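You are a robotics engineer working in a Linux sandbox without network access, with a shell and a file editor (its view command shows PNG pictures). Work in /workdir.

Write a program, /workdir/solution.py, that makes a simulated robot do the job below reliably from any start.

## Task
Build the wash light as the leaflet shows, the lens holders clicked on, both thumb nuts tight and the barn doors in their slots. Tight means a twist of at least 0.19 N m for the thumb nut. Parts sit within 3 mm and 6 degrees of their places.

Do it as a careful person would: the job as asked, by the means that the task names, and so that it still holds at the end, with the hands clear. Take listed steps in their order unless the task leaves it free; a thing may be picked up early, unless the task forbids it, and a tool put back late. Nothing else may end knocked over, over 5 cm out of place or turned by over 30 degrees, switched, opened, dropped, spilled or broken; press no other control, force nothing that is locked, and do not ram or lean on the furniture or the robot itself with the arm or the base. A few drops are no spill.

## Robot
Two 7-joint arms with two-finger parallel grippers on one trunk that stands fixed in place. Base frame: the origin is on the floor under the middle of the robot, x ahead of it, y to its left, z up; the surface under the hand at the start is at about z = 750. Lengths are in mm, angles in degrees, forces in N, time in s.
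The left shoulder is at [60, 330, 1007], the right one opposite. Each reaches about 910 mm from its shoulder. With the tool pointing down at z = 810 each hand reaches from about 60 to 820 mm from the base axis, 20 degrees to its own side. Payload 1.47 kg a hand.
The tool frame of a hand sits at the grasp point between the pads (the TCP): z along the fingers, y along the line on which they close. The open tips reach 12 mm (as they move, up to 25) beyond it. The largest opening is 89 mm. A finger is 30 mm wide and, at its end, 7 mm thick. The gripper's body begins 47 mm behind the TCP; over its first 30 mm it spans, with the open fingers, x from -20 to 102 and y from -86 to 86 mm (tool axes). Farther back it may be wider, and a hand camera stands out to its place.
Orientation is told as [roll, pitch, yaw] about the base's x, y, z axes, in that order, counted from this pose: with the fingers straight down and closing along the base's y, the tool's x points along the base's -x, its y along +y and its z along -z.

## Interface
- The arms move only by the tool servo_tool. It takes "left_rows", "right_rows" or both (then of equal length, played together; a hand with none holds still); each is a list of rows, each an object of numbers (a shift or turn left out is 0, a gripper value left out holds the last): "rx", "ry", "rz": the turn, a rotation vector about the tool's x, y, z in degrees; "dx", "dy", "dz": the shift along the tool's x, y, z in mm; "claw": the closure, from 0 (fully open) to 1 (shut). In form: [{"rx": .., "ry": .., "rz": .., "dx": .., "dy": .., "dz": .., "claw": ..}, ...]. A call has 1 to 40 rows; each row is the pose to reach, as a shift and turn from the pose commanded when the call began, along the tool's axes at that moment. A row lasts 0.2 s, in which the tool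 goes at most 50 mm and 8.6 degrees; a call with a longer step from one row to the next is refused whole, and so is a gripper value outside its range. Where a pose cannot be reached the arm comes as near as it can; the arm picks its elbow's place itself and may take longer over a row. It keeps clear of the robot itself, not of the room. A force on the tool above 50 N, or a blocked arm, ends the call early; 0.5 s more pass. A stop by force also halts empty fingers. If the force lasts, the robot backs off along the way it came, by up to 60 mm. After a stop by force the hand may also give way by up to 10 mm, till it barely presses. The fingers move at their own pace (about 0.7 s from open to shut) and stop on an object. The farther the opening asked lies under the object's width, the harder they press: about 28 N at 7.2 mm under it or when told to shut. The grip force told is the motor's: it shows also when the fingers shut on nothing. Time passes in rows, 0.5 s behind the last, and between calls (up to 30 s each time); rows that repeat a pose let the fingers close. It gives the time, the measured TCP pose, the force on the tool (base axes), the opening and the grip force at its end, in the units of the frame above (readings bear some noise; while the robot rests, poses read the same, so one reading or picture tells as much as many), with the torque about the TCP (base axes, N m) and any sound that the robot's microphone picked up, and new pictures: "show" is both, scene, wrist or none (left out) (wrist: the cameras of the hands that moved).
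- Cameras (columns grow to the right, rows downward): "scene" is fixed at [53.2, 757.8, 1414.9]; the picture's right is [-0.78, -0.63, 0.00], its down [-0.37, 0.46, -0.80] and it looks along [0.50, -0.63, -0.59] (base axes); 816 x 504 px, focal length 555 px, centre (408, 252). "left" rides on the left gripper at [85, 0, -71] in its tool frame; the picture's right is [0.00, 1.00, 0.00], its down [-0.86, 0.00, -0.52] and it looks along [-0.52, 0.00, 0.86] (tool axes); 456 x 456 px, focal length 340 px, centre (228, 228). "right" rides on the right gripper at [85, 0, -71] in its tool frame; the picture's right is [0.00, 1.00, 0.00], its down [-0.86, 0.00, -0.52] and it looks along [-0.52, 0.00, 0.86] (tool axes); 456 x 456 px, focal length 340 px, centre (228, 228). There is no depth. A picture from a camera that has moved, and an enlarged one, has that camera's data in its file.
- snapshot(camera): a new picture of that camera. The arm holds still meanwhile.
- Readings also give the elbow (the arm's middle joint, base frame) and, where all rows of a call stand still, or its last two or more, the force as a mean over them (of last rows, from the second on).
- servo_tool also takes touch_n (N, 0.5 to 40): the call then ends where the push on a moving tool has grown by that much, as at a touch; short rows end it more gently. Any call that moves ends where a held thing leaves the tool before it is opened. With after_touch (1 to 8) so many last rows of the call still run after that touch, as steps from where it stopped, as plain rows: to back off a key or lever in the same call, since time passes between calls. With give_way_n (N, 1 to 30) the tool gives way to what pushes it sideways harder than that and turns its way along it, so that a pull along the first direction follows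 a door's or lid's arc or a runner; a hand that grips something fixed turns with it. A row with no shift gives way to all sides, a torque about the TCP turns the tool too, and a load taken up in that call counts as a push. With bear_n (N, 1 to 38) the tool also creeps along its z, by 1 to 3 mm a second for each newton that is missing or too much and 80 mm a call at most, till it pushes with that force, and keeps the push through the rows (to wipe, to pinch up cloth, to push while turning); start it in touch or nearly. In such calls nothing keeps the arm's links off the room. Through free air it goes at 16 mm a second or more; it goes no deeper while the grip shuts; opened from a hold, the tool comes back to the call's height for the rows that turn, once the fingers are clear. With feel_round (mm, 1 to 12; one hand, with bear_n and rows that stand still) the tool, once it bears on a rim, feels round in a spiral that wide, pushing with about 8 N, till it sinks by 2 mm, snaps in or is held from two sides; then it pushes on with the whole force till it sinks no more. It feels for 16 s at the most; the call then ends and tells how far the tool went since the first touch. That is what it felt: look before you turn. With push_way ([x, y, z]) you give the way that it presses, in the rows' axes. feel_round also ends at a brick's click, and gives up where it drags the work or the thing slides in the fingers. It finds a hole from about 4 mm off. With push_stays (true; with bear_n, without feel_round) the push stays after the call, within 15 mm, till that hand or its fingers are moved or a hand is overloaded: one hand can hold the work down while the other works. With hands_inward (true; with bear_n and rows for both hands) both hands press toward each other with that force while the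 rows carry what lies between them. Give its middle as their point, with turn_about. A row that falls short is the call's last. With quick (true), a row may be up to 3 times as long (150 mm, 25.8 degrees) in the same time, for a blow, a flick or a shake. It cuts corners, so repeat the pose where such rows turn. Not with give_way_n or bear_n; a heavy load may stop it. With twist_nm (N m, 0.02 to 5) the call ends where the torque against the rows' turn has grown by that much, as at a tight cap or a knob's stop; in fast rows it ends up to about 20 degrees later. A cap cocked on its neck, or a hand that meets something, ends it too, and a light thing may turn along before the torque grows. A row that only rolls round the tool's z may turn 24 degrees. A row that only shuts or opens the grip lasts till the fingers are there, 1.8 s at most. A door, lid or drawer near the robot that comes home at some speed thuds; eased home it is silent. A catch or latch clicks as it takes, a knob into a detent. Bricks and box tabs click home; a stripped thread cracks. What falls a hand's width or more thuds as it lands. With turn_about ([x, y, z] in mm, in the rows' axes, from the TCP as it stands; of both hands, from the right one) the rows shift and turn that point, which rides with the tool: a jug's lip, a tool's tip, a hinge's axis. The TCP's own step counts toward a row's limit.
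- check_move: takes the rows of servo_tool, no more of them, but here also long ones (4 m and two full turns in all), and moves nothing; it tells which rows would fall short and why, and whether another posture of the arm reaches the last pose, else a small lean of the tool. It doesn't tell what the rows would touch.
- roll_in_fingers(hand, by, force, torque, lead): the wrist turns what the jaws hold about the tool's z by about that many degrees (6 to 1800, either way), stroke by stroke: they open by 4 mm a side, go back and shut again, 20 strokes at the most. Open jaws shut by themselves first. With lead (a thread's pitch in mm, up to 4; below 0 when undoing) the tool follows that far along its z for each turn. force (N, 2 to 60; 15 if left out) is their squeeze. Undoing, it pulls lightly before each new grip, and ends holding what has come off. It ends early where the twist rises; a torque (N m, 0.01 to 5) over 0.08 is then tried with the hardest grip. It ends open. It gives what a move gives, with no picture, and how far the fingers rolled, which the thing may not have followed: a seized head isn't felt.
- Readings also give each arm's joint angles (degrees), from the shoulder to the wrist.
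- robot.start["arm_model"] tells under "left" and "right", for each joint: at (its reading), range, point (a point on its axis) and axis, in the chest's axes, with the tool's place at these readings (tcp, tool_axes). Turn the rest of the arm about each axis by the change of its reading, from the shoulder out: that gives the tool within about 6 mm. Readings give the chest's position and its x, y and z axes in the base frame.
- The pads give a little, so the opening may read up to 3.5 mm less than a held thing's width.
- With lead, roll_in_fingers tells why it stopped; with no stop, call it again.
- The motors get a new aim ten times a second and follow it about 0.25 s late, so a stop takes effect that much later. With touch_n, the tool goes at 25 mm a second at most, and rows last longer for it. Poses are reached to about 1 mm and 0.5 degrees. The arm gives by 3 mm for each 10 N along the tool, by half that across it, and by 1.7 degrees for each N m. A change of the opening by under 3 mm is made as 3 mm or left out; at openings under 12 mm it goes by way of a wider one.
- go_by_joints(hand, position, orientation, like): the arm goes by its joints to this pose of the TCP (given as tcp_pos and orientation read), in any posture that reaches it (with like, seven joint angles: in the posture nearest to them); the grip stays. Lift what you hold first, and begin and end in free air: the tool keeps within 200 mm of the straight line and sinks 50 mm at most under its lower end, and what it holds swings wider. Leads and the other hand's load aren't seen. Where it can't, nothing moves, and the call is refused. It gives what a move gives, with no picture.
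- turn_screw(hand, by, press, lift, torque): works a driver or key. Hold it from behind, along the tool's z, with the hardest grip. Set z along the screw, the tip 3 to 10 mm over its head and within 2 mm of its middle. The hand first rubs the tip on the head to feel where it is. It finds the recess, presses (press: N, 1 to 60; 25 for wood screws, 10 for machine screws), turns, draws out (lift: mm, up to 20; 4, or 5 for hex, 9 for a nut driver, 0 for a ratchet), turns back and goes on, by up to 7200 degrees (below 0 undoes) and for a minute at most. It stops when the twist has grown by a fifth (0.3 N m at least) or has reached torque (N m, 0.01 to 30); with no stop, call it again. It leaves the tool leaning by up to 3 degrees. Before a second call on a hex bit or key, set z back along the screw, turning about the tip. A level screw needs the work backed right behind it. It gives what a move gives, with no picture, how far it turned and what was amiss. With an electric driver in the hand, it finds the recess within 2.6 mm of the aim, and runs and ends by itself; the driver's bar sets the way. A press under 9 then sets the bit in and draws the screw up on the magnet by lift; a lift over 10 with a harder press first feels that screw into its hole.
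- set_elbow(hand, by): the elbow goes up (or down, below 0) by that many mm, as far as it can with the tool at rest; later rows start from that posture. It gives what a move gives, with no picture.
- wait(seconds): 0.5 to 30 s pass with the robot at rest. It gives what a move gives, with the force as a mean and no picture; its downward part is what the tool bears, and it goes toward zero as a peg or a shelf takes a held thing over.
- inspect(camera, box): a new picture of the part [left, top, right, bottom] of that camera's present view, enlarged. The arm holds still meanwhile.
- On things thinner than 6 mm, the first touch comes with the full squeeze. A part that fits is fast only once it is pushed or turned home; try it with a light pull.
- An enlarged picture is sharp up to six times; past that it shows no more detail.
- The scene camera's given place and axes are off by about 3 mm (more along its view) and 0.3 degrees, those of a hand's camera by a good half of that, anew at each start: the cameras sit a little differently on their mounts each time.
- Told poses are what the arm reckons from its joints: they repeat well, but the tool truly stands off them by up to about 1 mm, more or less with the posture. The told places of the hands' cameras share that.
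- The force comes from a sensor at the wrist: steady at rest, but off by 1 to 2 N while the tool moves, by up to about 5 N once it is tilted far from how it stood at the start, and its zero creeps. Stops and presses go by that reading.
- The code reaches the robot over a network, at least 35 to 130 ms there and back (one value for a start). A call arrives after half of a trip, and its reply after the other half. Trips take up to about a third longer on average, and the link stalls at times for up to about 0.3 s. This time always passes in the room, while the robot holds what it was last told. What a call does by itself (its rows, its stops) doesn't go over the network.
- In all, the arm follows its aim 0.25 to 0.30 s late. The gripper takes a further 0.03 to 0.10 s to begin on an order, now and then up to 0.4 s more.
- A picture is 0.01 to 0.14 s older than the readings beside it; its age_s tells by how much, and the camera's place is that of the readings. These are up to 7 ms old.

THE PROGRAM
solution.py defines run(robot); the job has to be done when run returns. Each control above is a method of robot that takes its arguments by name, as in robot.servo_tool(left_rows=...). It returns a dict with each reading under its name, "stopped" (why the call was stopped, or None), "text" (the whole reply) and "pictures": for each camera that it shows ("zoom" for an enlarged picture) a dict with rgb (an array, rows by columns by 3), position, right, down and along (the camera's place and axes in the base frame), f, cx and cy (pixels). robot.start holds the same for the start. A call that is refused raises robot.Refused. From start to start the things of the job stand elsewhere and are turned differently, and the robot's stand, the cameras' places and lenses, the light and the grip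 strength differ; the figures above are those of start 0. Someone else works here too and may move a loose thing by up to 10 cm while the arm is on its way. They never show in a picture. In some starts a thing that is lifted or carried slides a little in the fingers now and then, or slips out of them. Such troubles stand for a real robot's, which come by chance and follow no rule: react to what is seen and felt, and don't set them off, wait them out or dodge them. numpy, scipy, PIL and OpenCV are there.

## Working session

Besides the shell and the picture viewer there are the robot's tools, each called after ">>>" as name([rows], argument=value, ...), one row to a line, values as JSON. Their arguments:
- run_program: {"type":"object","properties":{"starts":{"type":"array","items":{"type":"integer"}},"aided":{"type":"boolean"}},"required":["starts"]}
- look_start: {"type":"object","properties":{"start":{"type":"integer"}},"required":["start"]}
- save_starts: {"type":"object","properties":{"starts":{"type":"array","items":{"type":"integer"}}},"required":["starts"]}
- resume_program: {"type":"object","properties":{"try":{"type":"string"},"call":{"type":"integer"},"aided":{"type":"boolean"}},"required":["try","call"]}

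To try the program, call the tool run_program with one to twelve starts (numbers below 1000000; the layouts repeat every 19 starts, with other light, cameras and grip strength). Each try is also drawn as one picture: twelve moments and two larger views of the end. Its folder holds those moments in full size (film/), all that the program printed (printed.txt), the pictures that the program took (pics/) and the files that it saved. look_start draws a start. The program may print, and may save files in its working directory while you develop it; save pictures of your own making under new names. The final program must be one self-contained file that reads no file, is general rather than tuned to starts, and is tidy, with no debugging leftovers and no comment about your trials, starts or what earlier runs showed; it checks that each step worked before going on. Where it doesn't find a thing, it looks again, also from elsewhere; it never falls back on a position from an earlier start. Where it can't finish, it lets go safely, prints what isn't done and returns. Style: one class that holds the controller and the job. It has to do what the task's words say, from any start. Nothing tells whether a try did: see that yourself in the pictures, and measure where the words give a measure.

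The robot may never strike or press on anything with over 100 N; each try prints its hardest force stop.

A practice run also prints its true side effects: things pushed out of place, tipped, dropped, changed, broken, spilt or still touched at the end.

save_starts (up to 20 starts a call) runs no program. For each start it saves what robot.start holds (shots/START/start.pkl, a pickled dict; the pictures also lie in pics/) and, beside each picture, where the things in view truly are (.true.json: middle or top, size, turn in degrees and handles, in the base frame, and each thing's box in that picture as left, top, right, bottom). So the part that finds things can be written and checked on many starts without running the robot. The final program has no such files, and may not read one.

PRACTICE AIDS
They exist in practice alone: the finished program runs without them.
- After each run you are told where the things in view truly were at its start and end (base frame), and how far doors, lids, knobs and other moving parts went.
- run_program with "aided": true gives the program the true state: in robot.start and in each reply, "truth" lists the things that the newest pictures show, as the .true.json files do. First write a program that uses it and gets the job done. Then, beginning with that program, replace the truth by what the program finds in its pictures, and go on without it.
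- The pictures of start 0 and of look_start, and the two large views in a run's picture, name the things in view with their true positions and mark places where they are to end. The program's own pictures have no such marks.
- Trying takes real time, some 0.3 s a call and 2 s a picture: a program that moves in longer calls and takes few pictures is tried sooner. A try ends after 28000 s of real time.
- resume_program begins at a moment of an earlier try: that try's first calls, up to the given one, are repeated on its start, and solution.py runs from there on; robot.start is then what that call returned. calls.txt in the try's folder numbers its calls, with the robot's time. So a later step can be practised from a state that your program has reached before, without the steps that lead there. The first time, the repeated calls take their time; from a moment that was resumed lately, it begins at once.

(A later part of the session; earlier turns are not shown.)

```bash
cd /workdir && cat src/f_robot.py
```

```text
# ---------------------------------------------------------------- the controller and the job

class Setback(Exception):
    """A step did not work; it can be tried again."""


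class WashLight:
    """The controller of both arms, what it knows of the bench, and the job."""

    SURVEY = ((300, 160, 1100, 10, 0), (560, 170, 1100, 10, 0), (700, 230, 1090, 165, 20),
              (600, 360, 1100, 60, 0), (330, 330, 1100, 70, 0))  # the left hand's lookouts: x, y, z, yaw, lean
    BENCH = (530, 50), (380, 620)  # middle and half size of the region that is searched
    LEANS = (0, 8, -8, 16, -16, 24, 32)  # of the tool when it takes a part from above
    LOOK = 65.0  # how far over its grip a hand stops to measure a part
    TORQUE = 0.28  # N m, for the thumb nuts
    MEETING = 400.0, 0.0, 1030.0  # where one hand passes a part to the other
    PATIENCE = 40  # actions without progress before giving up

    def __init__(self, robot):
        self.robot, self.readings = robot, dict(robot.start)
        self.mounts = {hand: inverse(self.tcp(hand)) @ camera_of(robot.start["pictures"][hand]) for hand in SIDES}
        self.bench = {hand: np.array([80.0, 118.0, 102.0]) for hand in SIDES}
        self.floor = 750.0
        self.top = None  # map of the bench's free top
        self.ground = np.full(SHAPE, self.floor, np.float32)  # map of the heights of all that is no part of the job
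        self.housing = self.rack = self.held = None
        self.loose = []  # parts that wait to be built in
        self.strayed = []  # things that have to be looked for, each where it was last
        self.steps = [list(step) for step in STEPS]  # what is left of the leaflet
        self.built = []  # kinds and seats of the parts that are in
        self.slack = []  # seats of the thumb nuts that are not tight yet
        self.shunned = []  # hands and poses that did not work
        self.parked, self.last_seen, self.sounds, self.rng = set(), {}, [], np.random.default_rng(0)

    # ------------------------------------------------------------ readings and moves

    def call(self, control, **arguments):
        """Use a control of the robot, and keep its readings and what it heard."""
        try:
            reply = getattr(self.robot, control)(**arguments)
        except self.robot.Refused as refusal:
            raise Setback(f"a move was refused: {refusal}") from refusal
        self.readings.update(reply)
        self.sounds += [sound for sound in ("snap", "click", "pop", "crack") if sound in str(reply.get("heard"))]
        return reply

    def tcp(self, hand):
        roll, pitch, yaw = self.readings[hand + "_orientation"]
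        return pose(self.readings[hand + "_tcp_pos"], yaw, pitch, roll) @ DOWN

    def opening(self, hand):
        return self.readings[hand + "_grip_width"]

    def holds(self, hand):
        return self.held is not None and self.held.hand == hand

    def play(self, hand, rows, **options):
        """Run rows; a part that has left the fingers meanwhile is a setback."""
        reply = self.call("servo_tool", **{hand + "_rows": rows}, **options)
        if self.holds(hand) and (abs(self.opening(hand) - self.held.width) > min(3.0, 0.6 * self.held.width)):
            self.strayed.append(thing_of(self.held.kind, self.tcp(hand) @ self.held.frame))
            self.held = None
            raise Setback("it slipped out of the fingers")
        return reply

    def move(self, hand, goals, step=40.0, opening=None, **options):
        """Go straight through these poses; tells whether the move was stopped."""
        poses, here, turned = [], self.tcp(hand), 0.0
        for goal in goals:
            shift, turn = (np.linalg.norm(part) for part in difference(here, goal))
            count = int(max(shift / step, turn / 7.6)) + 1
            poses += [between(here, goal, (i + 1) / count) for i in range(count)]
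            here, turned = goal, turned + turn
        size = 20 if turned > 150 else 40
        grip = {} if opening is None else {"claw": closure(opening)}
        for first in range(0, len(poses), size):
            if first and np.linalg.norm(difference(self.tcp(hand), poses[first - 1])[0]) > 8:
                return True
            rows = [dict(zip(("dx", "dy", "dz", "rx", "ry", "rz"), map(float, np.r_[difference(self.tcp(hand), goal)])),
                         **grip) for goal in poses[first:first + size]]
            if self.play(hand, rows, **options)["stopped"]:
                return True
        return False

    def rise(self, hand, by, step=30.0):
        path = [within_reach(hand, shifted(self.tcp(hand), (0, 0, by * share)), 2) for share in (0.4, 1)]
        self.move(hand, path, step)

    def set_fingers(self, hand, opening):
        self.call("servo_tool", **{hand + "_rows": [{"claw": closure(opening)}]})

    def bear(self, hand, force, rows, **options):
        """Push straight down with this force for so many rows."""
        down = [float(value) for value in -self.tcp(hand)[2, :3]]
        self.play(hand, [{"dz": 0.0}] * rows, bear_n=force, push_way=down, **options)
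        self.log(hand, "bear %s %s" % (force, options), LOG[-1][3])  #DEV

    def ease(self, hand):
        """Take the push off, so that the arm does not spring when the fingers open."""
        if self.readings[hand + "_wrist_force"][2] > 4:
            self.bear(hand, 1.5, 6, give_way_n=1)

    def release(self, hand):
        """Let go and rise; the fingers stay so close to a door that it cannot tip in its slot."""
        self.ease(hand)
        width, self.held = self.held.width, None
        self.set_fingers(hand, width + (8 if width > 6 else 3.6))
        self.rise(hand, 45, 9.0)

    def travel(self, hand, goal, opening=None):
        """Go to a pose through free air, no higher than needed to clear what stands on the way."""
        self.park(other_than(hand))
        self.parked.discard(hand)
        self.swing(hand, goal, opening)

    def free_route(self, hand, goal, opening):
        """The way of an empty hand: over all that stands between here and the goal."""
        path = sweep(hand, self.tcp(hand), goal)
        points = np.vstack([underside(width) for width in (self.opening(hand), opening) if width is not None])
        levels = np.maximum(clear_levels(path, points, grown(self.heights(), 24)), [frame[2, 3] for frame in path])
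        levels = np.minimum(np.maximum.accumulate(levels), np.maximum.accumulate(levels[::-1])[::-1])
        return [shifted(frame, (0, 0, z - frame[2, 3])) for frame, z in zip(path, levels)]

    def carrying_route(self, hand, goal):
        """The way of a held part: low and over the bare bench, where it comes to least harm if it falls."""
        part = apply(self.held.frame, np.vstack(hull_points(self.held.kind.solid))) + (0, 0, self.held.sag)
        points, heights = np.vstack([underside(self.held.width), part]), grown(self.heights(), 20)
        crowded = grown(((heights > self.floor + 5) | ~self.top).astype(np.float32), 20)
        hemmed_in = grown((self.ground > self.floor + 5).astype(np.float32), 70)
        hazard, routes = 4 * crowded + 6 * hemmed_in + 12 * ~self.top, []
        for bow in (0, 40, -40, 80, -80, 130, -130):
            path = sweep(hand, self.tcp(hand), goal, bow)
            levels = clear_levels(path, points, heights)
            levels[[0, -1]] = np.maximum(levels[[0, -1]], (path[0][2, 3], path[-1][2, 3]))
            path = [shifted(frame, (0, 0, z - frame[2, 3])) for frame, z in zip(path, levels)]
            if bow == 0 or all(spare_reach(hand, frame) > 10 and abs(wrist_turn(hand, frame)) < 160
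                               and apart(frame[:3, 3], SHOULDERS[hand]) > 260 for frame in path):
                under = [apply(frame, part) for frame in path]
                risk = sum(1 + hazard[cells(at)].mean() + (at[:, 2].min() - self.floor) / 50 for at in under)
                routes.append((risk, path))
        return min(routes, key=lambda route: route[0])[1]

    def swing(self, hand, goal, opening=None):
        """Move one hand along its route to a pose, and see that it arrives."""
        if self.holds(hand):
            path = [within_reach(hand, frame) for frame in self.carrying_route(hand, goal)]
            stopped = self.move(hand, [path[0], *path], 26.0) or self.move(hand, [goal], 5.0, touch_n=10)
        else:
            self.straighten(hand, 55)
            path = [within_reach(hand, frame) for frame in self.free_route(hand, goal, opening)]
            stopped = self.move(hand, [path[0], *path, path[-1], goal], 40.0, opening)
        if not stopped and self.at(hand, goal, 12.0) and not self.at(hand, goal, 2.0):
            self.move(hand, [goal])
        if stopped and self.top is not None:
            self.strayed += self.bases_near(goal[:3, 3])
        if stopped or not self.at(hand, goal, 4.0):
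            self.shunned.append((hand, goal))
            self.straighten(hand, 20)
            raise Setback("the arm does not get there")

    def at(self, hand, goal, tolerance):
        shift, turn = difference(self.tcp(hand), goal)
        return np.linalg.norm(shift) < tolerance and np.linalg.norm(turn) < tolerance / 2

    def straighten(self, hand, twist):
        """If the arm is twisted by more than this, bring its elbow back over the line to the hand."""
        joints, side = self.readings[hand + "_joint angles"], SIDES[hand]
        if abs(joints[2]) < twist:
            return
        lack = self.floor + 240 + 60 * self.holds(hand) - self.tcp(hand)[2, 3]
        if lack > 0:
            self.rise(hand, lack, 40.0)
        here = self.tcp(hand)
        like = [-side * bearing(hand, here), 10, 0, joints[3], 0, 70, side * wrist_turn(hand, here)]
        with contextlib.suppress(Setback):
            self.call("go_by_joints", hand=hand, position=list(self.readings[hand + "_tcp_pos"]),
                      orientation=list(self.readings[hand + "_orientation"]), like=[float(angle) for angle in like])

    def park(self, hand):
        """Bring a hand out of the other's way."""
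        if hand not in self.parked:
            self.swing(hand, tool((290, 560 * SIDES[hand], 1040), 110 * SIDES[hand]))
            self.straighten(hand, 30)
            self.parked.add(hand)

    # ------------------------------------------------------------ looking

    def look(self, hand):
        """A picture of a hand's camera, taken when the arm has come to rest."""
        picture = self.play(hand, [{"dz": 0.0}], show="wrist")["pictures"][hand]
        smooth = cv2.GaussianBlur(np.asarray(picture["rgb"], np.float32), (0, 0), 0.6)
        bench = bench_colour(smooth)
        self.bench[hand] = self.bench[hand] if bench is None else bench
        view = SimpleNamespace(hand=hand, tcp=self.tcp(hand), camera=self.tcp(hand) @ self.mounts[hand],
                               f=picture["f"], centre=np.array([picture["cx"], picture["cy"]]), smooth=smooth,
                               bench=self.bench[hand], colours=None)
        view.open = finger_mask(view, view.tcp, self.opening(hand))
        return view

    def looks_from(self, lookouts):
        """Pictures from these hands and poses, as far as the arms get there."""
        views = []
        for hand, goal in lookouts:
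            try:
                self.travel(hand, goal, None if self.holds(hand) else 89)
                views.append(self.look(hand))
            except Setback:
                self.back_off()
        if not views:
            raise Setback("the arm does not get to where it would look from")
        return views

    def lookouts(self):
        """Hands and poses whose pictures cover the whole bench."""
        return [(hand, tool((x, side * y, z), side * yaw, lean))
                for hand, side in SIDES.items() for x, y, z, yaw, lean in self.SURVEY]

    def lookouts_over(self, spot, height, turns, hand=None, back=0.0):
        """A hand and poses from which it sees a spot from several sides, standing back by so much."""
        hand = hand or max(SIDES, key=lambda name: 60 * (name not in self.parked) - apart(spot, SHOULDERS[name]))
        over = within_reach(hand, tool((spot[0], spot[1], self.floor + height), 0), 25)
        turns = sorted(turns, key=lambda turn: -turn * wrist_turn(hand, self.tcp(hand)))
        poses = [tool(over[:3, 3], bearing(hand, over) + 180 + turn) @ pose((back, 0, 0)) for turn in turns]
        return [(hand, within_reach(hand, frame, 20)) for frame in poses]

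    def calibrate(self, hand):
        """Find how the camera truly sits on its hand by looking at the housing from four sides."""
        lookouts = self.lookouts_over(self.housing[:3, 3], BOARD + 130, (-140, -50, 40, 130), hand)
        views = self.looks_from(lookouts)
        housing = self.find_big(HOUSING, views, self.housing[:3, 3], (130, 130))
        if housing is None:
            raise Setback("the housing is not where it was")

        def place(x, view):
            return view.camera @ inverse(view.camera @ pose(x[4:7], *x[7:10])) @ nudged(housing, x[:4])

        found = fit(HOUSING.model, views, place, (3, 3, 0.4, 1, 2.2, 2.2, 2.2, 0.17, 0.17, 0.17), gap=2.5)
        print("calib", hand, found.x.round(2), round(found.support, 2))  #DEV
        if found.support < 0.7:
            raise Setback("the housing looks different from side to side")
        self.mounts[hand] = self.mounts[hand] @ pose(found.x[4:7], *found.x[7:10])
        self.housing = nudged(housing, found.x[:4])
        return views

    def find_big(self, kind, views, middle, half, height=0.0, known=()):
        """The frame of the housing, the cover or the rack, or None; where it was last seen is tried as well."""
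        doors = [(thing.kind, inverse(self.rack) @ thing.frame) for thing in self.on(kind) if kind is RACK]
        plates = [apply(place, grid(np.linspace(-0.8, 0.8, 6) * door.length, (0,), (0,)))[:, :2]
                  for door, place in doors]
        pattern = kind.pattern + [("dark", 70, np.vstack(plates))] if doors else kind.pattern
        guesses = [(0.6, frame) for frame in known] + matches(pattern, views, self.floor + height, middle, half, 6)
        options = []
        for score, frame in guesses:
            found = measure(kind, frame, views, blockers=[(door.model, frame @ place) for door, place in doors])
            print("  big", kind.name, round(score, 2), round(found.support, 2), found.count)  #DEV
            if found.support > 0.55 and found.count > 40:
                merit = score / 2 + found.support * min(found.count / 150, 1)
                options.append((merit, shifted(found.frame, (0, 0, -found.x[2]))))
        return max(options, key=lambda option: option[0])[1] if options else None

    def find_small(self, kind, views, middle, half):
        """Note the parts of a kind that stand free on the bench and are not known yet."""
        heights, found = self.heights(), []
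        for score, frame in matches(kind.pattern, views, self.floor, middle, half, 10):
            if score > 0.35 and heights[cells(frame[:3, 3])] < self.floor + 5:
< truncated lines 268-323 >
...ack(f"the {kind.name} is not to be seen")

    def take_stock(self):
        """Find the housing, set the cameras right on it, and find all the parts."""
        views = self.looks_from(self.lookouts())
        self.housing = self.find_big(HOUSING, views, *self.BENCH)
        if self.housing is None:
            raise Setback("the housing is not to be seen")
        close = [view for hand in reversed(SIDES) for view in self.calibrate(hand)]
        for view in views + close:
            view.camera = view.tcp @ self.mounts[view.hand]
        self.housing = with_yoke(self.housing, close)
        self.rack = pose()
        self.loose = [thing_of(door, pose((0, y, RACK_FLOOR)), RACK) for door, y in RACKED]
        if not self.find_base(RACK, views, *self.BENCH):
            self.search_base(RACK, self.housing[:3, 3])
        cover = self.find_big(COVER, views, *self.BENCH)
        self.loose += [] if cover is None else [thing_of(COVER, cover)]
        self.top, self.ground = backdrop(views, self.floor, self.things())
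        for kind in (HOLDER, LENS, NUT, SPACER):
            self.find_small(kind, views, *self.BENCH)
        self.strayed = [thing_of(kind, self.housing) for kind in (COVER, HOLDER, LENS, NUT, SPACER)
                        for _ in range(self.unseen(kind))]
        print("stock", [(t.kind.name[-6:], *t.frame[:2, 3].round().astype(int).tolist()) for t in self.loose])  #DEV

    # ------------------------------------------------------------ what is known of the bench

    def unseen(self, kind):
        """How many parts of a kind are still wanted and not found."""
        wanted = sum(wanted is kind for step in self.steps for wanted, _ in step)
        return max(0, wanted - sum(thing.kind is kind for thing in self.loose))

    def present_step(self):
        return next((step for step in self.steps if step), [])

    def count_in(self, index):
        """Note that a part of the leaflet's present step is in its seat."""
        kind, seat = self.present_step().pop(index)
        self.built.append((kind, seat))
        self.slack += [seat] * (kind is NUT)

    def count_out(self, kind, seat):
        """Note that a part is no longer in its seat."""
        self.built = [(other, place) for other, place in self.built if not np.allclose(place, seat)]
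        self.slack = [place for place in self.slack if not np.allclose(place, seat)]
        for step, listed in zip(self.steps, STEPS):
            step.extend((other, place) for other, place in listed if np.allclose(place, seat))
        self.strayed.append(thing_of(kind, self.housing @ seat))

    def note(self, kind, frame):
        """Note a part that has been found again: in its seat, standing on the bench, or fallen."""
        if kind is SPACER and slant(frame) > 90:
            frame = turned(frame, kind, (0, 0, 0, 180, 0, 0))
        if kind.symmetry is ANY_TURN:
            frame = frame @ pose(yaw=np.degrees(np.arctan2(frame[2, 1], frame[2, 0])))
        print("  noted", kind.name, apply(frame, middle_of(kind)).round(), "tilt", round(slant(frame)))  #DEV
        for index, (wanted, seat) in enumerate(self.present_step()):
            off = inverse(self.housing @ seat) @ frame
            square = kind.symmetry is ANY_TURN or abs(wrap(heading(off), 180)) < 5
            if wanted is kind and square and slant(off) < 6 and seated(kind, off[:3, 3]):
                if kind is not HOLDER or self.press_home(seat) or off[2, 3] < 1:
                    return self.count_in(index)
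        if slant(frame) < 7 and frame[2, 3] < self.floor + 3 and not is_door(kind):
            self.loose.append(thing_of(kind, pose((*frame[:2, 3], self.floor), heading(frame))))
        else:
            on_housing = np.all(abs(apply(inverse(self.housing) @ frame, middle_of(kind))[:2]) < (90, 66))
            self.loose.append(thing_of(kind, frame, HOUSING if on_housing else None, True))

    def on(self, base):
        return [thing for thing in self.loose if thing.base is base]

    def shift(self, base, frame):
        """Note that the housing or the rack stands at this frame, with what is on it."""
        change = frame @ inverse(self.rack if base is RACK else self.housing)
        for thing in self.on(base):
            thing.frame = change @ thing.frame
        self.rack, self.housing = (frame, self.housing) if base is RACK else (self.rack, frame)

    def forget(self, thing):
        self.loose = [other for other in self.loose if other is not thing]

    def lose(self, thing):
        """Note that a part has to be looked for again."""
        self.forget(thing)
        self.strayed.append(thing)

    def things(self):
        """All that stands on the bench."""
        things = [thing_of(kind, frame) for kind, frame in ((HOUSING, self.housing), (RACK, self.rack))
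                  if frame is not None]
        return things + self.loose + [thing_of(kind, self.housing @ seat) for kind, seat in self.built]

    def bases_near(self, spot):
        return [base for base in self.things()[:2] if apart(base.frame[:3, 3], spot) < 190]

    def heights(self, without=None):
        return with_things(self.ground, [thing for thing in self.things() if thing is not without])

    def room(self, without=None):
        """A map of how far the bench is bare round each place."""
        return CELL * ndimage.distance_transform_edt(self.top & (self.heights(without) < self.floor + 1))

    def charts(self, without=None):
        """Maps of the heights, grown by wider and wider margins."""
        heights = self.heights(without)
        return [grown(heights, margin) for margin in MARGINS]

    # ------------------------------------------------------------ choosing how to hold a part

    def rate(self, hand, goal, points, charts, lift):
        """How good a pose of the tool is for working; below -100 if it will not do."""
        spare = min(spare_reach(hand, goal), spare_reach(hand, shifted(goal, (0, 0, lift))))
        turn, radius = abs(wrist_turn(hand, goal)), apart(goal[:3, 3], SHOULDERS[hand])
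        if spare < 7 or turn > 155:
            return -1000.0
        placed = apply(goal, points)
        index = cells(placed)
        room = sum(bool(np.all(placed[:, 2] > chart[index])) for chart in charts)
        shunned = sum(name == hand and apart(frame[:3, 3], goal[:3, 3]) < 30
                      and abs(wrap(heading(frame) - heading(goal))) < 50 for name, frame in self.shunned)
        if room == 0:
            return -1000.0
        return (3 * np.sqrt(room) - max(0, 40 - spare) / 15 - max(0, 300 - radius) / 25
                - max(0, turn - 120) / 25 - 5 * shunned)

    def put_poses(self, hand, kind, seat, grip, charts):
        """For each turn of the grip about the seat's upright, how good the tool's pose is."""
        points, rated = underside(kind.width + 8), {}
        inward = self.housing[:2, 3] - seat[:2, 3]
        for turn in kind.turns:
            goal = seat @ pose((0, 0, kind.stop), turn) @ grip
            sight = goal[:2, 0] @ inward / max(np.linalg.norm(inward), 20)
            rated[turn] = self.rate(hand, goal, points, charts, kind.entry - kind.stop + 25) + 1.2 * sight
        return rated

    def choose(self, kind, seat):
        """The best part, hand, grip and turn for filling a seat; with no seat, for picking up."""
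        options, puts, seat_charts = [], {}, self.charts()
        for thing in [thing for thing in self.loose if thing.kind is kind and not thing.fallen]:
            charts, points = self.charts(thing), underside(kind.opening)
            for hand, lean in itertools.product(SIDES, self.LEANS):
                grip = grip_on(kind, lean)
                if (hand, lean) not in puts:
                    puts[hand, lean] = (dict.fromkeys(kind.turns, 0.0) if seat is None
                                        else self.put_poses(hand, kind, seat, grip, seat_charts))
                for turn in kind.turns:
                    put = max(((turn + more) % 360 for more in kind.symmetry), key=puts[hand, lean].get)
                    goal = thing.frame @ pose(yaw=turn) @ grip
                    score = (self.rate(hand, goal, points, charts, self.LOOK) + puts[hand, lean][put]
                             - abs(lean) / 5 - 0.5 * (hand in self.parked)
                             - abs(wrap(heading(goal) - heading(self.tcp(hand)))) / 400)
                    if score > -100:
                        options.append(SimpleNamespace(score=score, thing=thing, hand=hand, turn=put - turn,
                                                       grip=pose(yaw=turn) @ grip, width=kind.width,
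                                                       opening=kind.opening, by="top"))
        return max(options, key=lambda option: option.score, default=None)

    def best_seat(self, hand, kind, grip, charts):
        """The best free seat for a part in this grip: its score, and the part's frame on the housing."""
        return max(((score, seat @ pose(yaw=turn)) for wanted, seat in sum(self.steps, []) if wanted is kind
                    for turn, score in self.put_poses(hand, kind, self.housing @ seat, grip, charts).items()
                    if turn in kind.symmetry), key=lambda option: option[0])

    def door_lean(self, hand, kind, charts):
        """The best lean for this hand to set a door in with, and its score."""
        rated = {lean: self.best_seat(hand, kind, grip_on(kind, lean), charts)[0] - abs(lean) / 5
                 for lean in self.LEANS}
        return max(rated.items(), key=lambda option: option[1])

    def upright_hand(self, seat, tips, opening):
        """The best hand and turn for working straight down on a seat, with the fingertips so high over it."""
        charts, points = self.charts(), underside(opening)
        inward = (self.housing - self.housing @ seat)[:2, 3]
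        goals = {turn: self.housing @ seat @ tool((0, 0, tips + tip_depth(opening)), turn) for turn in ANY_TURN}
        rated = {(hand, turn): self.rate(hand, goal, points[points[:, 2] < 0], charts, 25)
                 - 0.5 * (hand in self.parked) + goal[:2, 0] @ inward / 50
                 for hand in SIDES for turn, goal in goals.items()}
        if max(rated.values()) < -100:
            raise Setback("no hand reaches it upright")
        return max(rated, key=rated.get)

    def hold_options(self, thing, holds, charts):
        """The ways in which a hand can get these holds on a fallen part, each with its score."""
        kind, turns = thing.kind, [pose(yaw=turn) for turn in thing.kind.turns]
        sets_in = {hand: not is_door(kind) or self.door_lean(hand, kind, charts)[1] > -100 for hand in SIDES}
        for hold, turn in itertools.product(holds, turns):
            grip = turn @ hold.grip
            goal = thing.frame @ grip
            for hand in SIDES if slant(goal @ DOWN) < 47 else ():
                rating, room = max((self.rate(hand, goal, underside(hold.width + room), charts, 30) + room / 6, room)
                                   for room in (16, 11, 7))
                if rating < -100:
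                    continue
                if hold.by == "top":
                    useful = kind.symmetry is ANY_TURN or self.best_seat(hand, kind, grip, charts)[0] > -100
                else:
                    useful = hold.by == "foot" and sets_in[other_than(hand)]
                score = rating + hold.merit + 8 * useful - slant(goal @ DOWN) / 10 - 6 * abs(goal[2, 1])
                yield SimpleNamespace(score=score, thing=thing, hand=hand, grip=grip, width=hold.width,
                                      opening=hold.width + room, by=hold.by)

    def choose_hold(self, thing):
        """The best hand and grip for taking up a fallen part, or None."""
        charts = self.charts(thing)
        options = list(self.hold_options(thing, holds_on(thing.kind), charts))
        if all(option.score < 11 for option in options):
            options += self.hold_options(thing, pinches_on(thing.kind), charts)
        return max(options, key=lambda option: option.score, default=None)

    def choose_push(self, thing):
        """The best hand, pose and stroke for pushing a part along the bench to where there is more room, or None."""
        hull = apply(thing.frame, np.vstack(hull_points(thing.kind.solid)))
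        middle = np.r_[apply(thing.frame, middle_of(thing.kind))[:2], self.floor + 1]
        room, points, options = self.room(thing), underside(0), []
        before, after = self.charts(), self.charts(thing)
        for way, length in itertools.product(np.c_[ring(1, 16), np.zeros(16)], (45, 80, 120)):
            blocked = [np.mean(room[cells(hull + share * length * way)] == 0) for share in (0, 0.3, 0.6, 1)]
            if max(blocked) > blocked[0] + 0.08:
                continue
            start = middle - (np.max((middle - hull) @ way) + 20) * way
            for hand, yaw, lean in itertools.product(SIDES, range(0, 360, 30), (0, 20, 35)):
                goal = tool(start, yaw, lean) @ pose((15 * (lean > 0), 0, -tip_depth(0)))
                rating = min(self.rate(hand, shifted(goal, part * length * way), points, after if part else before, 40)
                             for part in (0, 0.3, 0.6, 1))
                score = rating + min(room[cells(middle + length * way)], 130) / 10 - lean / 15
                options.append(SimpleNamespace(score=score, hand=hand, goal=goal, stroke=length * way))
        return max((option for option in options if option.score > -100), key=lambda option: option.score, default=None)

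    def free_place(self, hand):
        """A clear place on the bench for the held part, if possible one that both hands reach."""
        held, size, rest = self.held, size_of(self.held.kind), pose()
        hull = np.vstack(hull_points(held.kind.solid))
        if held.by != "top":
            rest = DOWN @ held.frame
            rest = shifted(rest, -np.r_[apply(rest, middle_of(held.kind))[:2], apply(rest, hull)[:, 2].min()])
        room, charts, options = self.room(), self.charts(), []
        points = np.vstack([underside(held.width + 8), apply(held.frame, hull)])
        for x, y in grid(range(260, 760, 20), range(-500, 501, 20)):
            if room[cells((x, y))] > min(size + 12, 70):
                spare = min(spare_reach(name, tool((x, y, self.floor + 100), 0)) for name in SIDES)
                options.append((min(room[cells((x, y))] - size, 70) + min(spare, 50) / 2
                                - apart((x, y), self.tcp(hand)[:3, 3]) / 20, x, y))
        for _, x, y in sorted(options, reverse=True):
            rated = {turn: self.rate(hand, pose((x, y, self.floor + 8), turn) @ rest @ inverse(held.frame), points,
                                     charts, 40) for turn in ANY_TURN}
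            if max(rated.values()) > 0:
                return pose((x, y, self.floor), max(rated, key=rated.get)) @ rest
        raise Setback("there is no room to put it down")
```

```bash
cd /workdir && sed -n 262,326p src/f_robot.py; cat src/d_find.py
```

```text
    def find_small(self, kind, views, middle, half):
        """Note the parts of a kind that stand free on the bench and are not known yet."""
        heights, found = self.heights(), []
        for score, frame in matches(kind.pattern, views, self.floor, middle, half, 10):
            if score > 0.35 and heights[cells(frame[:3, 3])] < self.floor + 5:
                fitted = measure(kind, frame, views)
                if fitted.support > 0.45 and score + fitted.support > 1.05:
                    found.append((score + fitted.support, fitted.frame))
        found.sort(key=lambda match: -match[0])
        self.loose += [thing_of(kind, frame) for _, frame in found[:self.unseen(kind)]]

    def find_base(self, kind, views, middle, half):
        """Look for the housing or the rack in these pictures; tells whether it was found."""
        covered = kind is HOUSING and any(part is COVER for part, _ in self.built)
        seat = pose((0, 0, COVER_FOOT * covered))
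        known = [] if self.top is None else [(self.rack if kind is RACK else self.housing) @ seat]
        frame = self.find_big(COVER if covered else kind, views, middle, half, COVER_FOOT * covered, known)
        if frame is None:
            return False
        frame = frame @ inverse(seat)
        flipped = kind is HOUSING and abs(wrap(heading(frame) - heading(self.housing))) > 90
        self.shift(kind, frame @ pose(yaw=180 * flipped))
        return True

    def search_base(self, kind, spot):
        """Look for the housing or the rack round the spot where it was last, then over the whole bench."""
        print("  search", kind.name, np.round(spot))  #DEV
        views = self.looks_from(self.lookouts_over(spot, 290, (-100, 100), self.held and self.held.hand))
        if self.find_base(kind, views, spot, (170, 170)):
            return
        if not self.find_base(kind, views + self.looks_from(self.lookouts()), *self.BENCH):
            raise Setback(f"the {kind.name} is not to be seen")

    def look_round(self, kind, spot):
        """Look at a spot from all sides for a part of a kind, and note it; tells whether it is there."""
        turns = np.arange(-140, 141, 70) + self.rng.uniform(-12, 12)
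        views = self.looks_from(self.lookouts_over(spot, 200 + size_of(kind), turns, back=70))
        for base in self.bases_near(spot):
            self.find_base(base.kind, views, base.frame[:3, 3], (60, 60))
        near = self.top & around(spot, 190)
        frame = self.find_big(COVER, views, spot, (150, 150)) if kind is COVER else None
        if frame is None and near.any():
            frame = locate(kind, views, self.things(), self.heights(), self.top, near, self.rng)
        if frame is not None:
            self.note(kind, frame)
        return frame is not None

    def search(self, kind, spot):
        """Look for a part round the spot where it was last, then over the whole bench."""
        print("  search", kind.name, np.round(spot))  #DEV
        if self.look_round(kind, spot):
            return
        views, region = self.looks_from(self.lookouts()), self.top.copy()
        for _ in range(2):
            frame = locate(kind, views, self.things(), self.heights(), self.top, region, self.rng, 0.3)
            if frame is not None:
                spot = apply(frame, middle_of(kind))
                if self.look_round(kind, spot):
                    return
                region &= ~around(spot, 100)
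        raise Setback(f"the {kind.name} is not to be seen")

    def take_stock(self):
        """Find the housing, set the cameras right on it, and find all the parts."""


# ---------------------------------------------------------------- finding things by colour

def ramp(value, zero, one):
    return np.clip((value - zero) / (one - zero), 0, 1)


def bench_colour(smooth):
    """The colour of the green bench top in a picture, or None if it shows too little of it."""
    red, green, blue = smooth.reshape(-1, 3)[::7].T
    bench = (green > 1.2 * red) & (green > 0.9 * blue) & (blue > red) & (green > 40)
    return np.median(np.c_[red, green, blue][bench], 0) if bench.mean() > 0.04 else None


def coloured(view, colour):
    """How far each pixel is of a colour, judged against the bench top."""
    if view.colours is None:
        red, green, blue = np.moveaxis(view.smooth / view.bench * [0.69, 1.0, 0.87], 2, 0).astype(np.float32) + 0.02
        dark = ramp(np.maximum(red, green), 0.5, 0.33)
        bare = ramp(green / red, 1.17, 1.3) * ramp(blue / green, 1.25, 1.1) * ramp(green, 0.2, 0.35)
        brown = ramp(green / red, 0.8, 0.7)
        grey = ramp(green / red, 1.27, 1.15) * ramp(blue / red, 0.7, 0.85) * ramp(red, 0.35, 0.55)
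        pale, bluish, glare = grey * ramp(red, 0.7, 1.0), ramp(blue / green, 1.3, 1.6), ramp(red, 1.1, 1.5)
        maps = dict(dark=dark, bare=bare, brown=brown, grey=grey, pale=pale, dim=(1 - pale) * (1 - bare),
                    black=np.maximum(dark, grey * ramp(red, 1.2, 0.95)) * (1 - bluish), any=1 - bare, blue=bluish,
                    brass=ramp(blue / green - 0.2 * glare, 0.72, 0.58) * ramp(green / red, 0.58, 0.68))
        view.colours = {name: np.rint(255 * share).astype(np.uint8) for name, share in maps.items()}
    return view.colours[colour] / np.float32(255)


def plane_warp(view, z, corner, cell):
    """The perspective map from the cells of a level plane to the pixels of a view."""
    lens = np.array([[view.f, 0, view.centre[0] - 0.5], [0, view.f, view.centre[1] - 0.5], [0, 0, 1]])
    plane = np.array([[0, cell, corner[0]], [cell, 0, corner[1]], [0, 0, z], [0, 0, 1]])
    return lens @ inverse(view.camera)[:3] @ plane


def plan_view(views, colour, z, corner, shape, cell):
    """A map (rows along x) of a colour on a level plane; steep views count most."""
    total, weights = np.zeros(shape, np.float32), np.full(shape, 1e-3, np.float32)
    xs, ys = corner[0] + cell * np.arange(shape[0])[:, None], corner[1] + cell * np.arange(shape[1])
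    for view in views:
        seen = cv2.warpPerspective(np.dstack([coloured(view, colour), view.open]), plane_warp(view, z, corner, cell),
                                   shape[::-1], flags=cv2.INTER_LINEAR | cv2.WARP_INVERSE_MAP)
        eye, along = view.camera[:3, 3], view.camera[:3, 2]
        ahead = (xs - eye[0]) * along[0] + (ys - eye[1]) * along[1] + (z - eye[2]) * along[2] > 0
        weight = seen[..., 1] * ahead / (1 + ((xs - eye[0]) ** 2 + (ys - eye[1]) ** 2) / (eye[2] - z) ** 2) ** 3
        total += weight * seen[..., 0]
        weights += weight
    return total / weights


def matches(pattern, views, floor, middle, half, count):
    """Where in a region of a level floor a pattern shows best: (score, frame), best first."""
    size = max(abs(points).max() for _, _, points in pattern)
    cell = 2.0 if size < 40 else 3.0
    rim = int(1.5 * size / cell) + 2
    rows, columns = (int(2 * h / cell) for h in half)
    corner = np.subtract(middle[:2], half)
    maps = [plan_view(views, colour, floor + z, corner - rim * cell, (rows + 2 * rim, columns + 2 * rim), cell)
            for colour, z, _ in pattern]
    best, turns = np.zeros((rows, columns), np.float32), np.zeros((rows, columns))
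    for turn in range(0, 360, 5) if size >= 40 else (0,):
        score = 1.0
        for chart, (_, _, points) in zip(maps, pattern):
            cells = np.rint(points @ pose(yaw=turn)[:2, :2].T / cell).astype(int) + rim
            score = score * sum(chart[i:i + rows, j:j + columns] for i, j in cells) / len(cells)
        turns[score > best] = turn
        best = np.maximum(best, score)
    best **= 2 / len(maps)
    best[best < ndimage.maximum_filter(best, 7)] = 0
    found = []
    while len(found) < count and best.max() > 0.15:
        i, j = map(int, np.unravel_index(best.argmax(), best.shape))
        found.append((float(best[i, j]), pose([*(corner + cell * np.array([i, j])), floor], turns[i, j])))
        cv2.circle(best, (j, i), int(min(size, 30) / cell), 0, -1)
    return found


def nudged(frame, x):
    """A frame shifted by two or three numbers and, with a fourth, turned about its own upright."""
    x = np.r_[x, 0, 0]
    return shifted(frame, x[:3]) @ pose(yaw=x[3])


def measure(kind, frame, views, spread=4.0, blockers=()):
    """Fit a thing that stands near this frame: the best fit of the views that see it most steeply."""
    top = apply(frame, (0, 0, kind.model[0].high))
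    views = [view for view in views if sample(view.open, project(view, top[None, None])[0])[0, 0] > 0.5] or views
    views = sorted(views, key=lambda view: apart(view.camera[:3, 3], top))[:3]
    square = kind.model[0].form == "block" and slant(frame) < 5
    spreads = (spread, spread, 0.4, spread * 0.6) if square else (spread, spread)
    fits = [fit(kind.model, [view], lambda x, _: nudged(frame, x), spreads, blockers, reach=2.5 * spread + 2)
            for view in views]
    return max(fits, key=lambda found: found.support * min(found.count, 40))


def with_yoke(frame, views):
    """The housing's frame, turned so that its y axis points to the yoke."""
    def seen_through(side):
        pixels = [(view, project(view, apply(side, YOKE)[None])[0]) for view in views]
        return max(np.mean(sample(coloured(view, "bare") * view.open, at)) for view, at in pixels)

    return min((frame, frame @ pose(yaw=180)), key=seen_through)
```

```bash
cd /workdir && grep -n "def next_part" -A 150 src/g_job.py | head -220; cat off.py; cat t45.py
```

```text
398:    def next_part(self):
399-        """Build in one part of the leaflet's present step: the one that is hardest to reach."""
400-        step = self.present_step()
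401-        for kind, _ in step:
402-            if self.unseen(kind):
403-                return self.search(kind, self.last_seen.get(kind.name, self.housing[:3, 3]))
404-        choices = [(self.choose(kind, self.housing @ seat), kind, seat) for kind, seat in step]
405-        fallen = [thing for thing in self.loose if thing.fallen and any(thing.kind is kind for kind, _ in step)]
406-        if fallen:
407-            choices = [option for option in choices if option[0]]
408-            if self.take_up(fallen[0], [choice.thing for choice, _, _ in choices]):
409-                return
410-            spot = apply(fallen[0].frame, middle_of(fallen[0].kind))
411-            choices = [max(choices, key=lambda option: apart((self.housing @ option[2])[:3, 3], spot)
412-                           - apart(option[0].thing.frame[:3, 3], spot))]
413-        choice, kind, seat = min(choices, key=lambda option: option[0].score if option[0] else -100)
414-        if choice is None:
415-            return self.hand_on(kind)
416-        print(len(self.built), kind.name, choice.hand, choice.thing.frame[:2, 3].round(), round(slant(choice.grip @ DOWN)))  #DEV
417-        seat = seat @ pose(yaw=choice.turn)
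418-        if kind is COVER:
419-            self.travel(choice.hand, shifted(self.housing @ seat @ choice.grip, (0, 0, 30)))
420-            self.measure_work(self.look(choice.hand))
421-        self.fetch(choice)
422-        self.build_in(seat)
423-
424-    def hand_on(self, kind):
425-        """Take up a part that no hand can both take and set in, to give it a better place on the bench."""
426-        choice = self.choose(kind, None)
427-        if choice is not None:
428-            return self.fetch(choice)
429-        for thing in self.loose:
430-            thing.fallen |= thing.kind is kind
431-        raise Setback(f"no hand can take the {kind.name} from above")
432-
433-    def go_on_with_held(self):
434-        """Set in a door or the cover, measured anew; put any other part on the bench to be taken anew."""
435-        held = self.held
436-        held.tries += 1
437-        due = held.tries <= 3 and any(kind is held.kind for kind, _ in self.present_step())
438-        if due and held.by == "foot":
439-            return self.pass_over()
440-        if due and held.by == "top" and held.kind.symmetry is HALF_TURN:
441-            if is_door(held.kind):
442-                self.show_door()
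443-            score, seat = self.best_seat(held.hand, held.kind, inverse(held.frame), self.charts())
444-            if score > -100:
445-                return self.build_in(seat)
446-        self.put_down()
447-
448-    def advance(self):
449-        """Do the next thing that is due."""
450-        if self.top is None:
451-            self.take_stock()
452-        elif self.strayed and self.held and self.held.kind is COVER:
453-            self.put_down()
454-        elif self.strayed:
455-            lost = self.strayed.pop()
456-            if lost.kind is HOUSING or lost.kind is RACK:
457-                self.search_base(lost.kind, lost.frame[:3, 3])
458-            else:
459-                self.last_seen[lost.kind.name] = apply(lost.frame, middle_of(lost.kind))
460-                self.search(lost.kind, self.last_seen[lost.kind.name])
461-        elif self.held:
462-            self.go_on_with_held()
463-        elif self.slack:
464-            self.tighten(self.slack[0])
465-            self.slack.pop(0)
466-        else:
467-            self.next_part()
468-
469-    def build(self):
470-        """Work till all is built, or till a step has been tried too often."""
471-        tries, progress = 0, None
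472-        while (any(self.steps) or self.slack) and tries < self.PATIENCE:
473-            if progress != (len(self.built), len(self.slack)):
474-                tries, progress = 0, (len(self.built), len(self.slack))
475-                self.mark()  #DEV
476-            tries += 1
477-            try:
478-                self.advance()
479-            except (Setback, ValueError, LookupError) as setback:
480-                isinstance(setback, Setback) or print(traceback.format_exc()[-1200:])  #DEV
481-                print(f"Trying again: {setback}.")
482-                self.back_off()
483-
484-    def back_off(self):
485-        """After a setback, get the working hand out of the work."""
486-        for hand in SIDES:
487-            with contextlib.suppress(Setback):
488-                if self.tcp(hand)[2, 3] < self.floor + 200:
489-                    self.ease(hand)
490-                    self.rise(hand, 45, 9.0)
491-                elif slant(self.tcp(hand) @ DOWN) > 35:
492-                    self.stand_back(hand)
493-
494-    def finish(self):
495-        """Let go of what is held, draw both hands back and say what is left undone."""
496-        for _ in range(2):
497-            with contextlib.suppress(Setback):
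498-                if self.held:
499-                    self.put_down()
500-            with contextlib.suppress(Setback):
501-                for hand in sorted(SIDES, key=lambda name: name in self.parked):
502-                    self.swing(hand, tool((300, 170 * SIDES[hand], 1100), 10 * SIDES[hand]))
503-        undone = [f"{kind.name} not built in" for step in self.steps for kind, _ in step]
504-        undone += ["thumb nut not tight"] * len(self.slack)
505-        print("Not done: " + ", ".join(undone) if undone else "The wash light is built.")
506-
507-
508-def run(robot):
509-    job = WashLight(robot)
510-    try:
511-        job.build()
512-    finally:
513-        job.finish()
import json,glob,pickle,os,time
from PIL import Image
src=''.join(open(f).read() for f in sorted(glob.glob('/workdir/'+os.environ.get('SRC','src')+'/*.py')))
exec(src)
np.set_printoptions(precision=2,suppress=True,linewidth=200)
CAM=np.eye(4);CAM[:3]=np.array([[0,1,0],[-.8565,0,-.516],[-.516,0,.8565],[85,0,-71]]).T
def lf(f,w=89,corr=np.eye(4)):
    p=json.load(open(f[:-4]+'.json'));cam=np.eye(4);cam[:3]=np.stack([p['right'],p['down'],p['along'],p['position']],1)
    rgb=np.array(Image.open(f).convert('RGB'))
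    v=SimpleNamespace(camera=cam@corr,f=p['f'],centre=np.array([p['cx'],p['cy']]),rgb=rgb,smooth=cv2.GaussianBlur(rgb.astype(np.float32),(0,0),.6),colours=None)
    v.tcp=cam@inverse(CAM);v.bench=bench_colour(v.smooth);v.open=finger_mask(v,v.tcp,w)
    if v.bench is None:v.bench=np.array([80,120,100.])
    return v
def lv(run,n,w=89,corr=np.eye(4)):
    return lf(sorted(glob.glob(f'/workdir/runs/{run}*/pics/{n:03d}_*.png'))[0],w,corr)
def resid(model,frame,view,blockers=(),gap=1.5):
    f=edge_profiles(model,frame,view,list(blockers),1.5,gap)
    if not f:return np.zeros((0,3)),np.zeros(0)
    o,w=edge_peaks(f)
    w=w*np.exp(-.5*(o/(.7*f.scale[:,None]))**2);i=w.argmax(1);k=np.arange(len(i));r=o[k,i]/f.scale;r[w[k,i]<.3]=np.nan
    return f.points,r
def draw(model,frame,view,k=2,blockers=(),im=None):
    if im is None:im=cv2.resize(view.rgb,None,fx=k,fy=k,interpolation=cv2.INTER_CUBIC)
    P,r=resid(model,frame,view,blockers)
    for p,e in zip(project(view,apply(frame,P))[0],r):cv2.circle(im,tuple(int(v) for v in p*k),1,(0,255,0) if abs(e)<.25 else (255,255,0) if abs(e)<.6 else (255,0,0),-1)
    return im
def truth(d):
    T=[]
    for t in pickle.load(open(d+'/truth.pkl','rb')):
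        if not any(t['name']==u['name'] and apart(t['centre'],u['centre'])<3 for u in T):T.append(t)
    return T
def save(ims,name,cols):
    h=max(i.shape[0] for i in ims);w=max(i.shape[1] for i in ims);W=np.zeros((h*((len(ims)+cols-1)//cols),w*cols,3),np.uint8)
    for k,i in enumerate(ims):W[k//cols*h:k//cols*h+i.shape[0],k%cols*w:k%cols*w+i.shape[1]]=i
    Image.fromarray(W).save('/workdir/pics/'+name+'.png')
class Replay:
    """feeds a logged run back to the program"""
    Refused=ValueError
    def __init__(s,d):
        s.d=glob.glob('/workdir/runs/'+d+'*')[0];s.log=pickle.load(open(s.d+'/log.pkl','rb'));s.i=0
        s.files=[f for f in sorted(glob.glob(s.d+'/pics/*.png')) if '/000_' not in f];s.k=0;s.start=dict(s.log[0][3])
        n=sum(len(l[3]['pictures']) for l in s.log[1:]);s.files=s.files[len(s.files)-n:];s.pic={}
        for l in s.log[1:]:
            for c in l[3]['pictures']:s.pic[l[0]]=s.files[s.k];s.k+=1
    def reply(s,l):
        r=dict(l[3]);r['pictures']={c:dict(p,rgb=np.array(Image.open(s.pic[l[0]]).convert('RGB'))) for c,p in r['pictures'].items()};return r
    def at(s,n):return next(l for l in s.log if l[0]==n)
    def __getattr__(s,name):
        def f(**a):
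            s.i+=1
            if s.i>=len(s.log) or s.log[s.i][1]!=name:raise SystemExit('replay ends at %d (%s)'%(s.i,name))
            return s.reply(s.log[s.i])
        return f
    def view(s,n,w):
        l=s.at(n);r=s.reply(l);[w.readings.update(m[3]) for m in s.log if m[0]<=n];h=next(iter(r['pictures']))
        w.play=lambda *a,**k:r;v=w.look(h);del w.play;v.rgb=r['pictures'][h]['rgb'];return v
    def world(s,k):
        import zlib
        w=WashLight(SimpleNamespace(start=pickle.load(open('/workdir/shots/0/start.pkl','rb'))));w.log=lambda *a:0;t=pickle.loads(zlib.decompress(open(s.d+'/state_%s.pkl'%(k if isinstance(k,str) else '%02d'%k),'rb').read()));K={k.name:k for k in(HOUSING,COVER,RACK,HOLDER,LENS,SPACER,NUT,SHORT_DOOR,LONG_DOOR)}
        w.mounts,w.housing,w.rack,w.top,w.ground=t['mounts'],t['housing'],t['rack'],t['top'],t['ground'].astype(np.float32)
        w.loose=[thing_of(K[n],f,K.get(b[0]) if b else None) for n,f,*b in t['loose']];w.built=[(K[n],f) for n,f in t['built']];w.steps=[[(K[n],f) for n,f in st] for st in t['steps']];return w
def case(run,name):
    import zlib
    r=Replay(run);w=r.world(name);t=pickle.loads(zlib.decompress(open(r.d+'/state_%s.pkl'%name,'rb').read()))
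    K={k.name:k for k in(HOUSING,COVER,RACK,HOLDER,LENS,SPACER,NUT,SHORT_DOOR,LONG_DOOR)}
    kind=K[t['kind']];views=[r.view(n,w) for n in t['ns']]
    T=[u for n in t['ns'] for u in r.at(n)[3]['truth'] if kind.name.split()[-1] in u['name'] and (kind is not LENS or 'holder' not in u['name']) and (not is_door(kind) or kind.name==u['name'])]
    return SimpleNamespace(r=r,w=w,kind=kind,spot=t['spot'],views=views,T=sorted(T,key=lambda u:apart(u['centre'],t['spot'])),name=run[-2:]+name)
def cases(pat):
    return [(f.split('/')[-2],f[-6:-4]) for f in sorted(glob.glob('/workdir/runs/'+pat+'*/state_d*.pkl'))]
def crop(v,p,half,size=228):
    c=project(v,np.array(p,float))[0];M=np.array([[size/2/half,0,size/2-c[0]*size/2/half],[0,size/2/half,size/2-c[1]*size/2/half]])
    return cv2.warpAffine(v.rgb,M,(size,size),flags=cv2.INTER_CUBIC)
from off import *
import sys,io,contextlib
for d in sorted(glob.glob('runs/'+sys.argv[1]+'*/log.pkl')):
    r=Replay(d.split('/')[1])
    if r.log[0][2]:continue
    w=WashLight(r);w.log=lambda *a:0;t=time.time();o=io.StringIO()
    try:
        with contextlib.redirect_stdout(o):w.take_stock()
    except BaseException as e:print(d,'EXC',repr(e));continue
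    T=r.log[0][3]['truth']+[t for l in r.log[1:46] for t in l[3]['truth']]
    err=[round(min([apart(apply(th.frame,middle_of(th.kind)),u['centre']) for u in T if th.kind.name.split()[-1] in u['name']]+[99]),1) for th in w.loose]
    print(d[5:-8],round(time.time()-t),len(w.loose),sorted(err)[-4:],[l[16:] for l in o.getvalue().splitlines() if l.startswith("  big door")][:3],flush=True)
```

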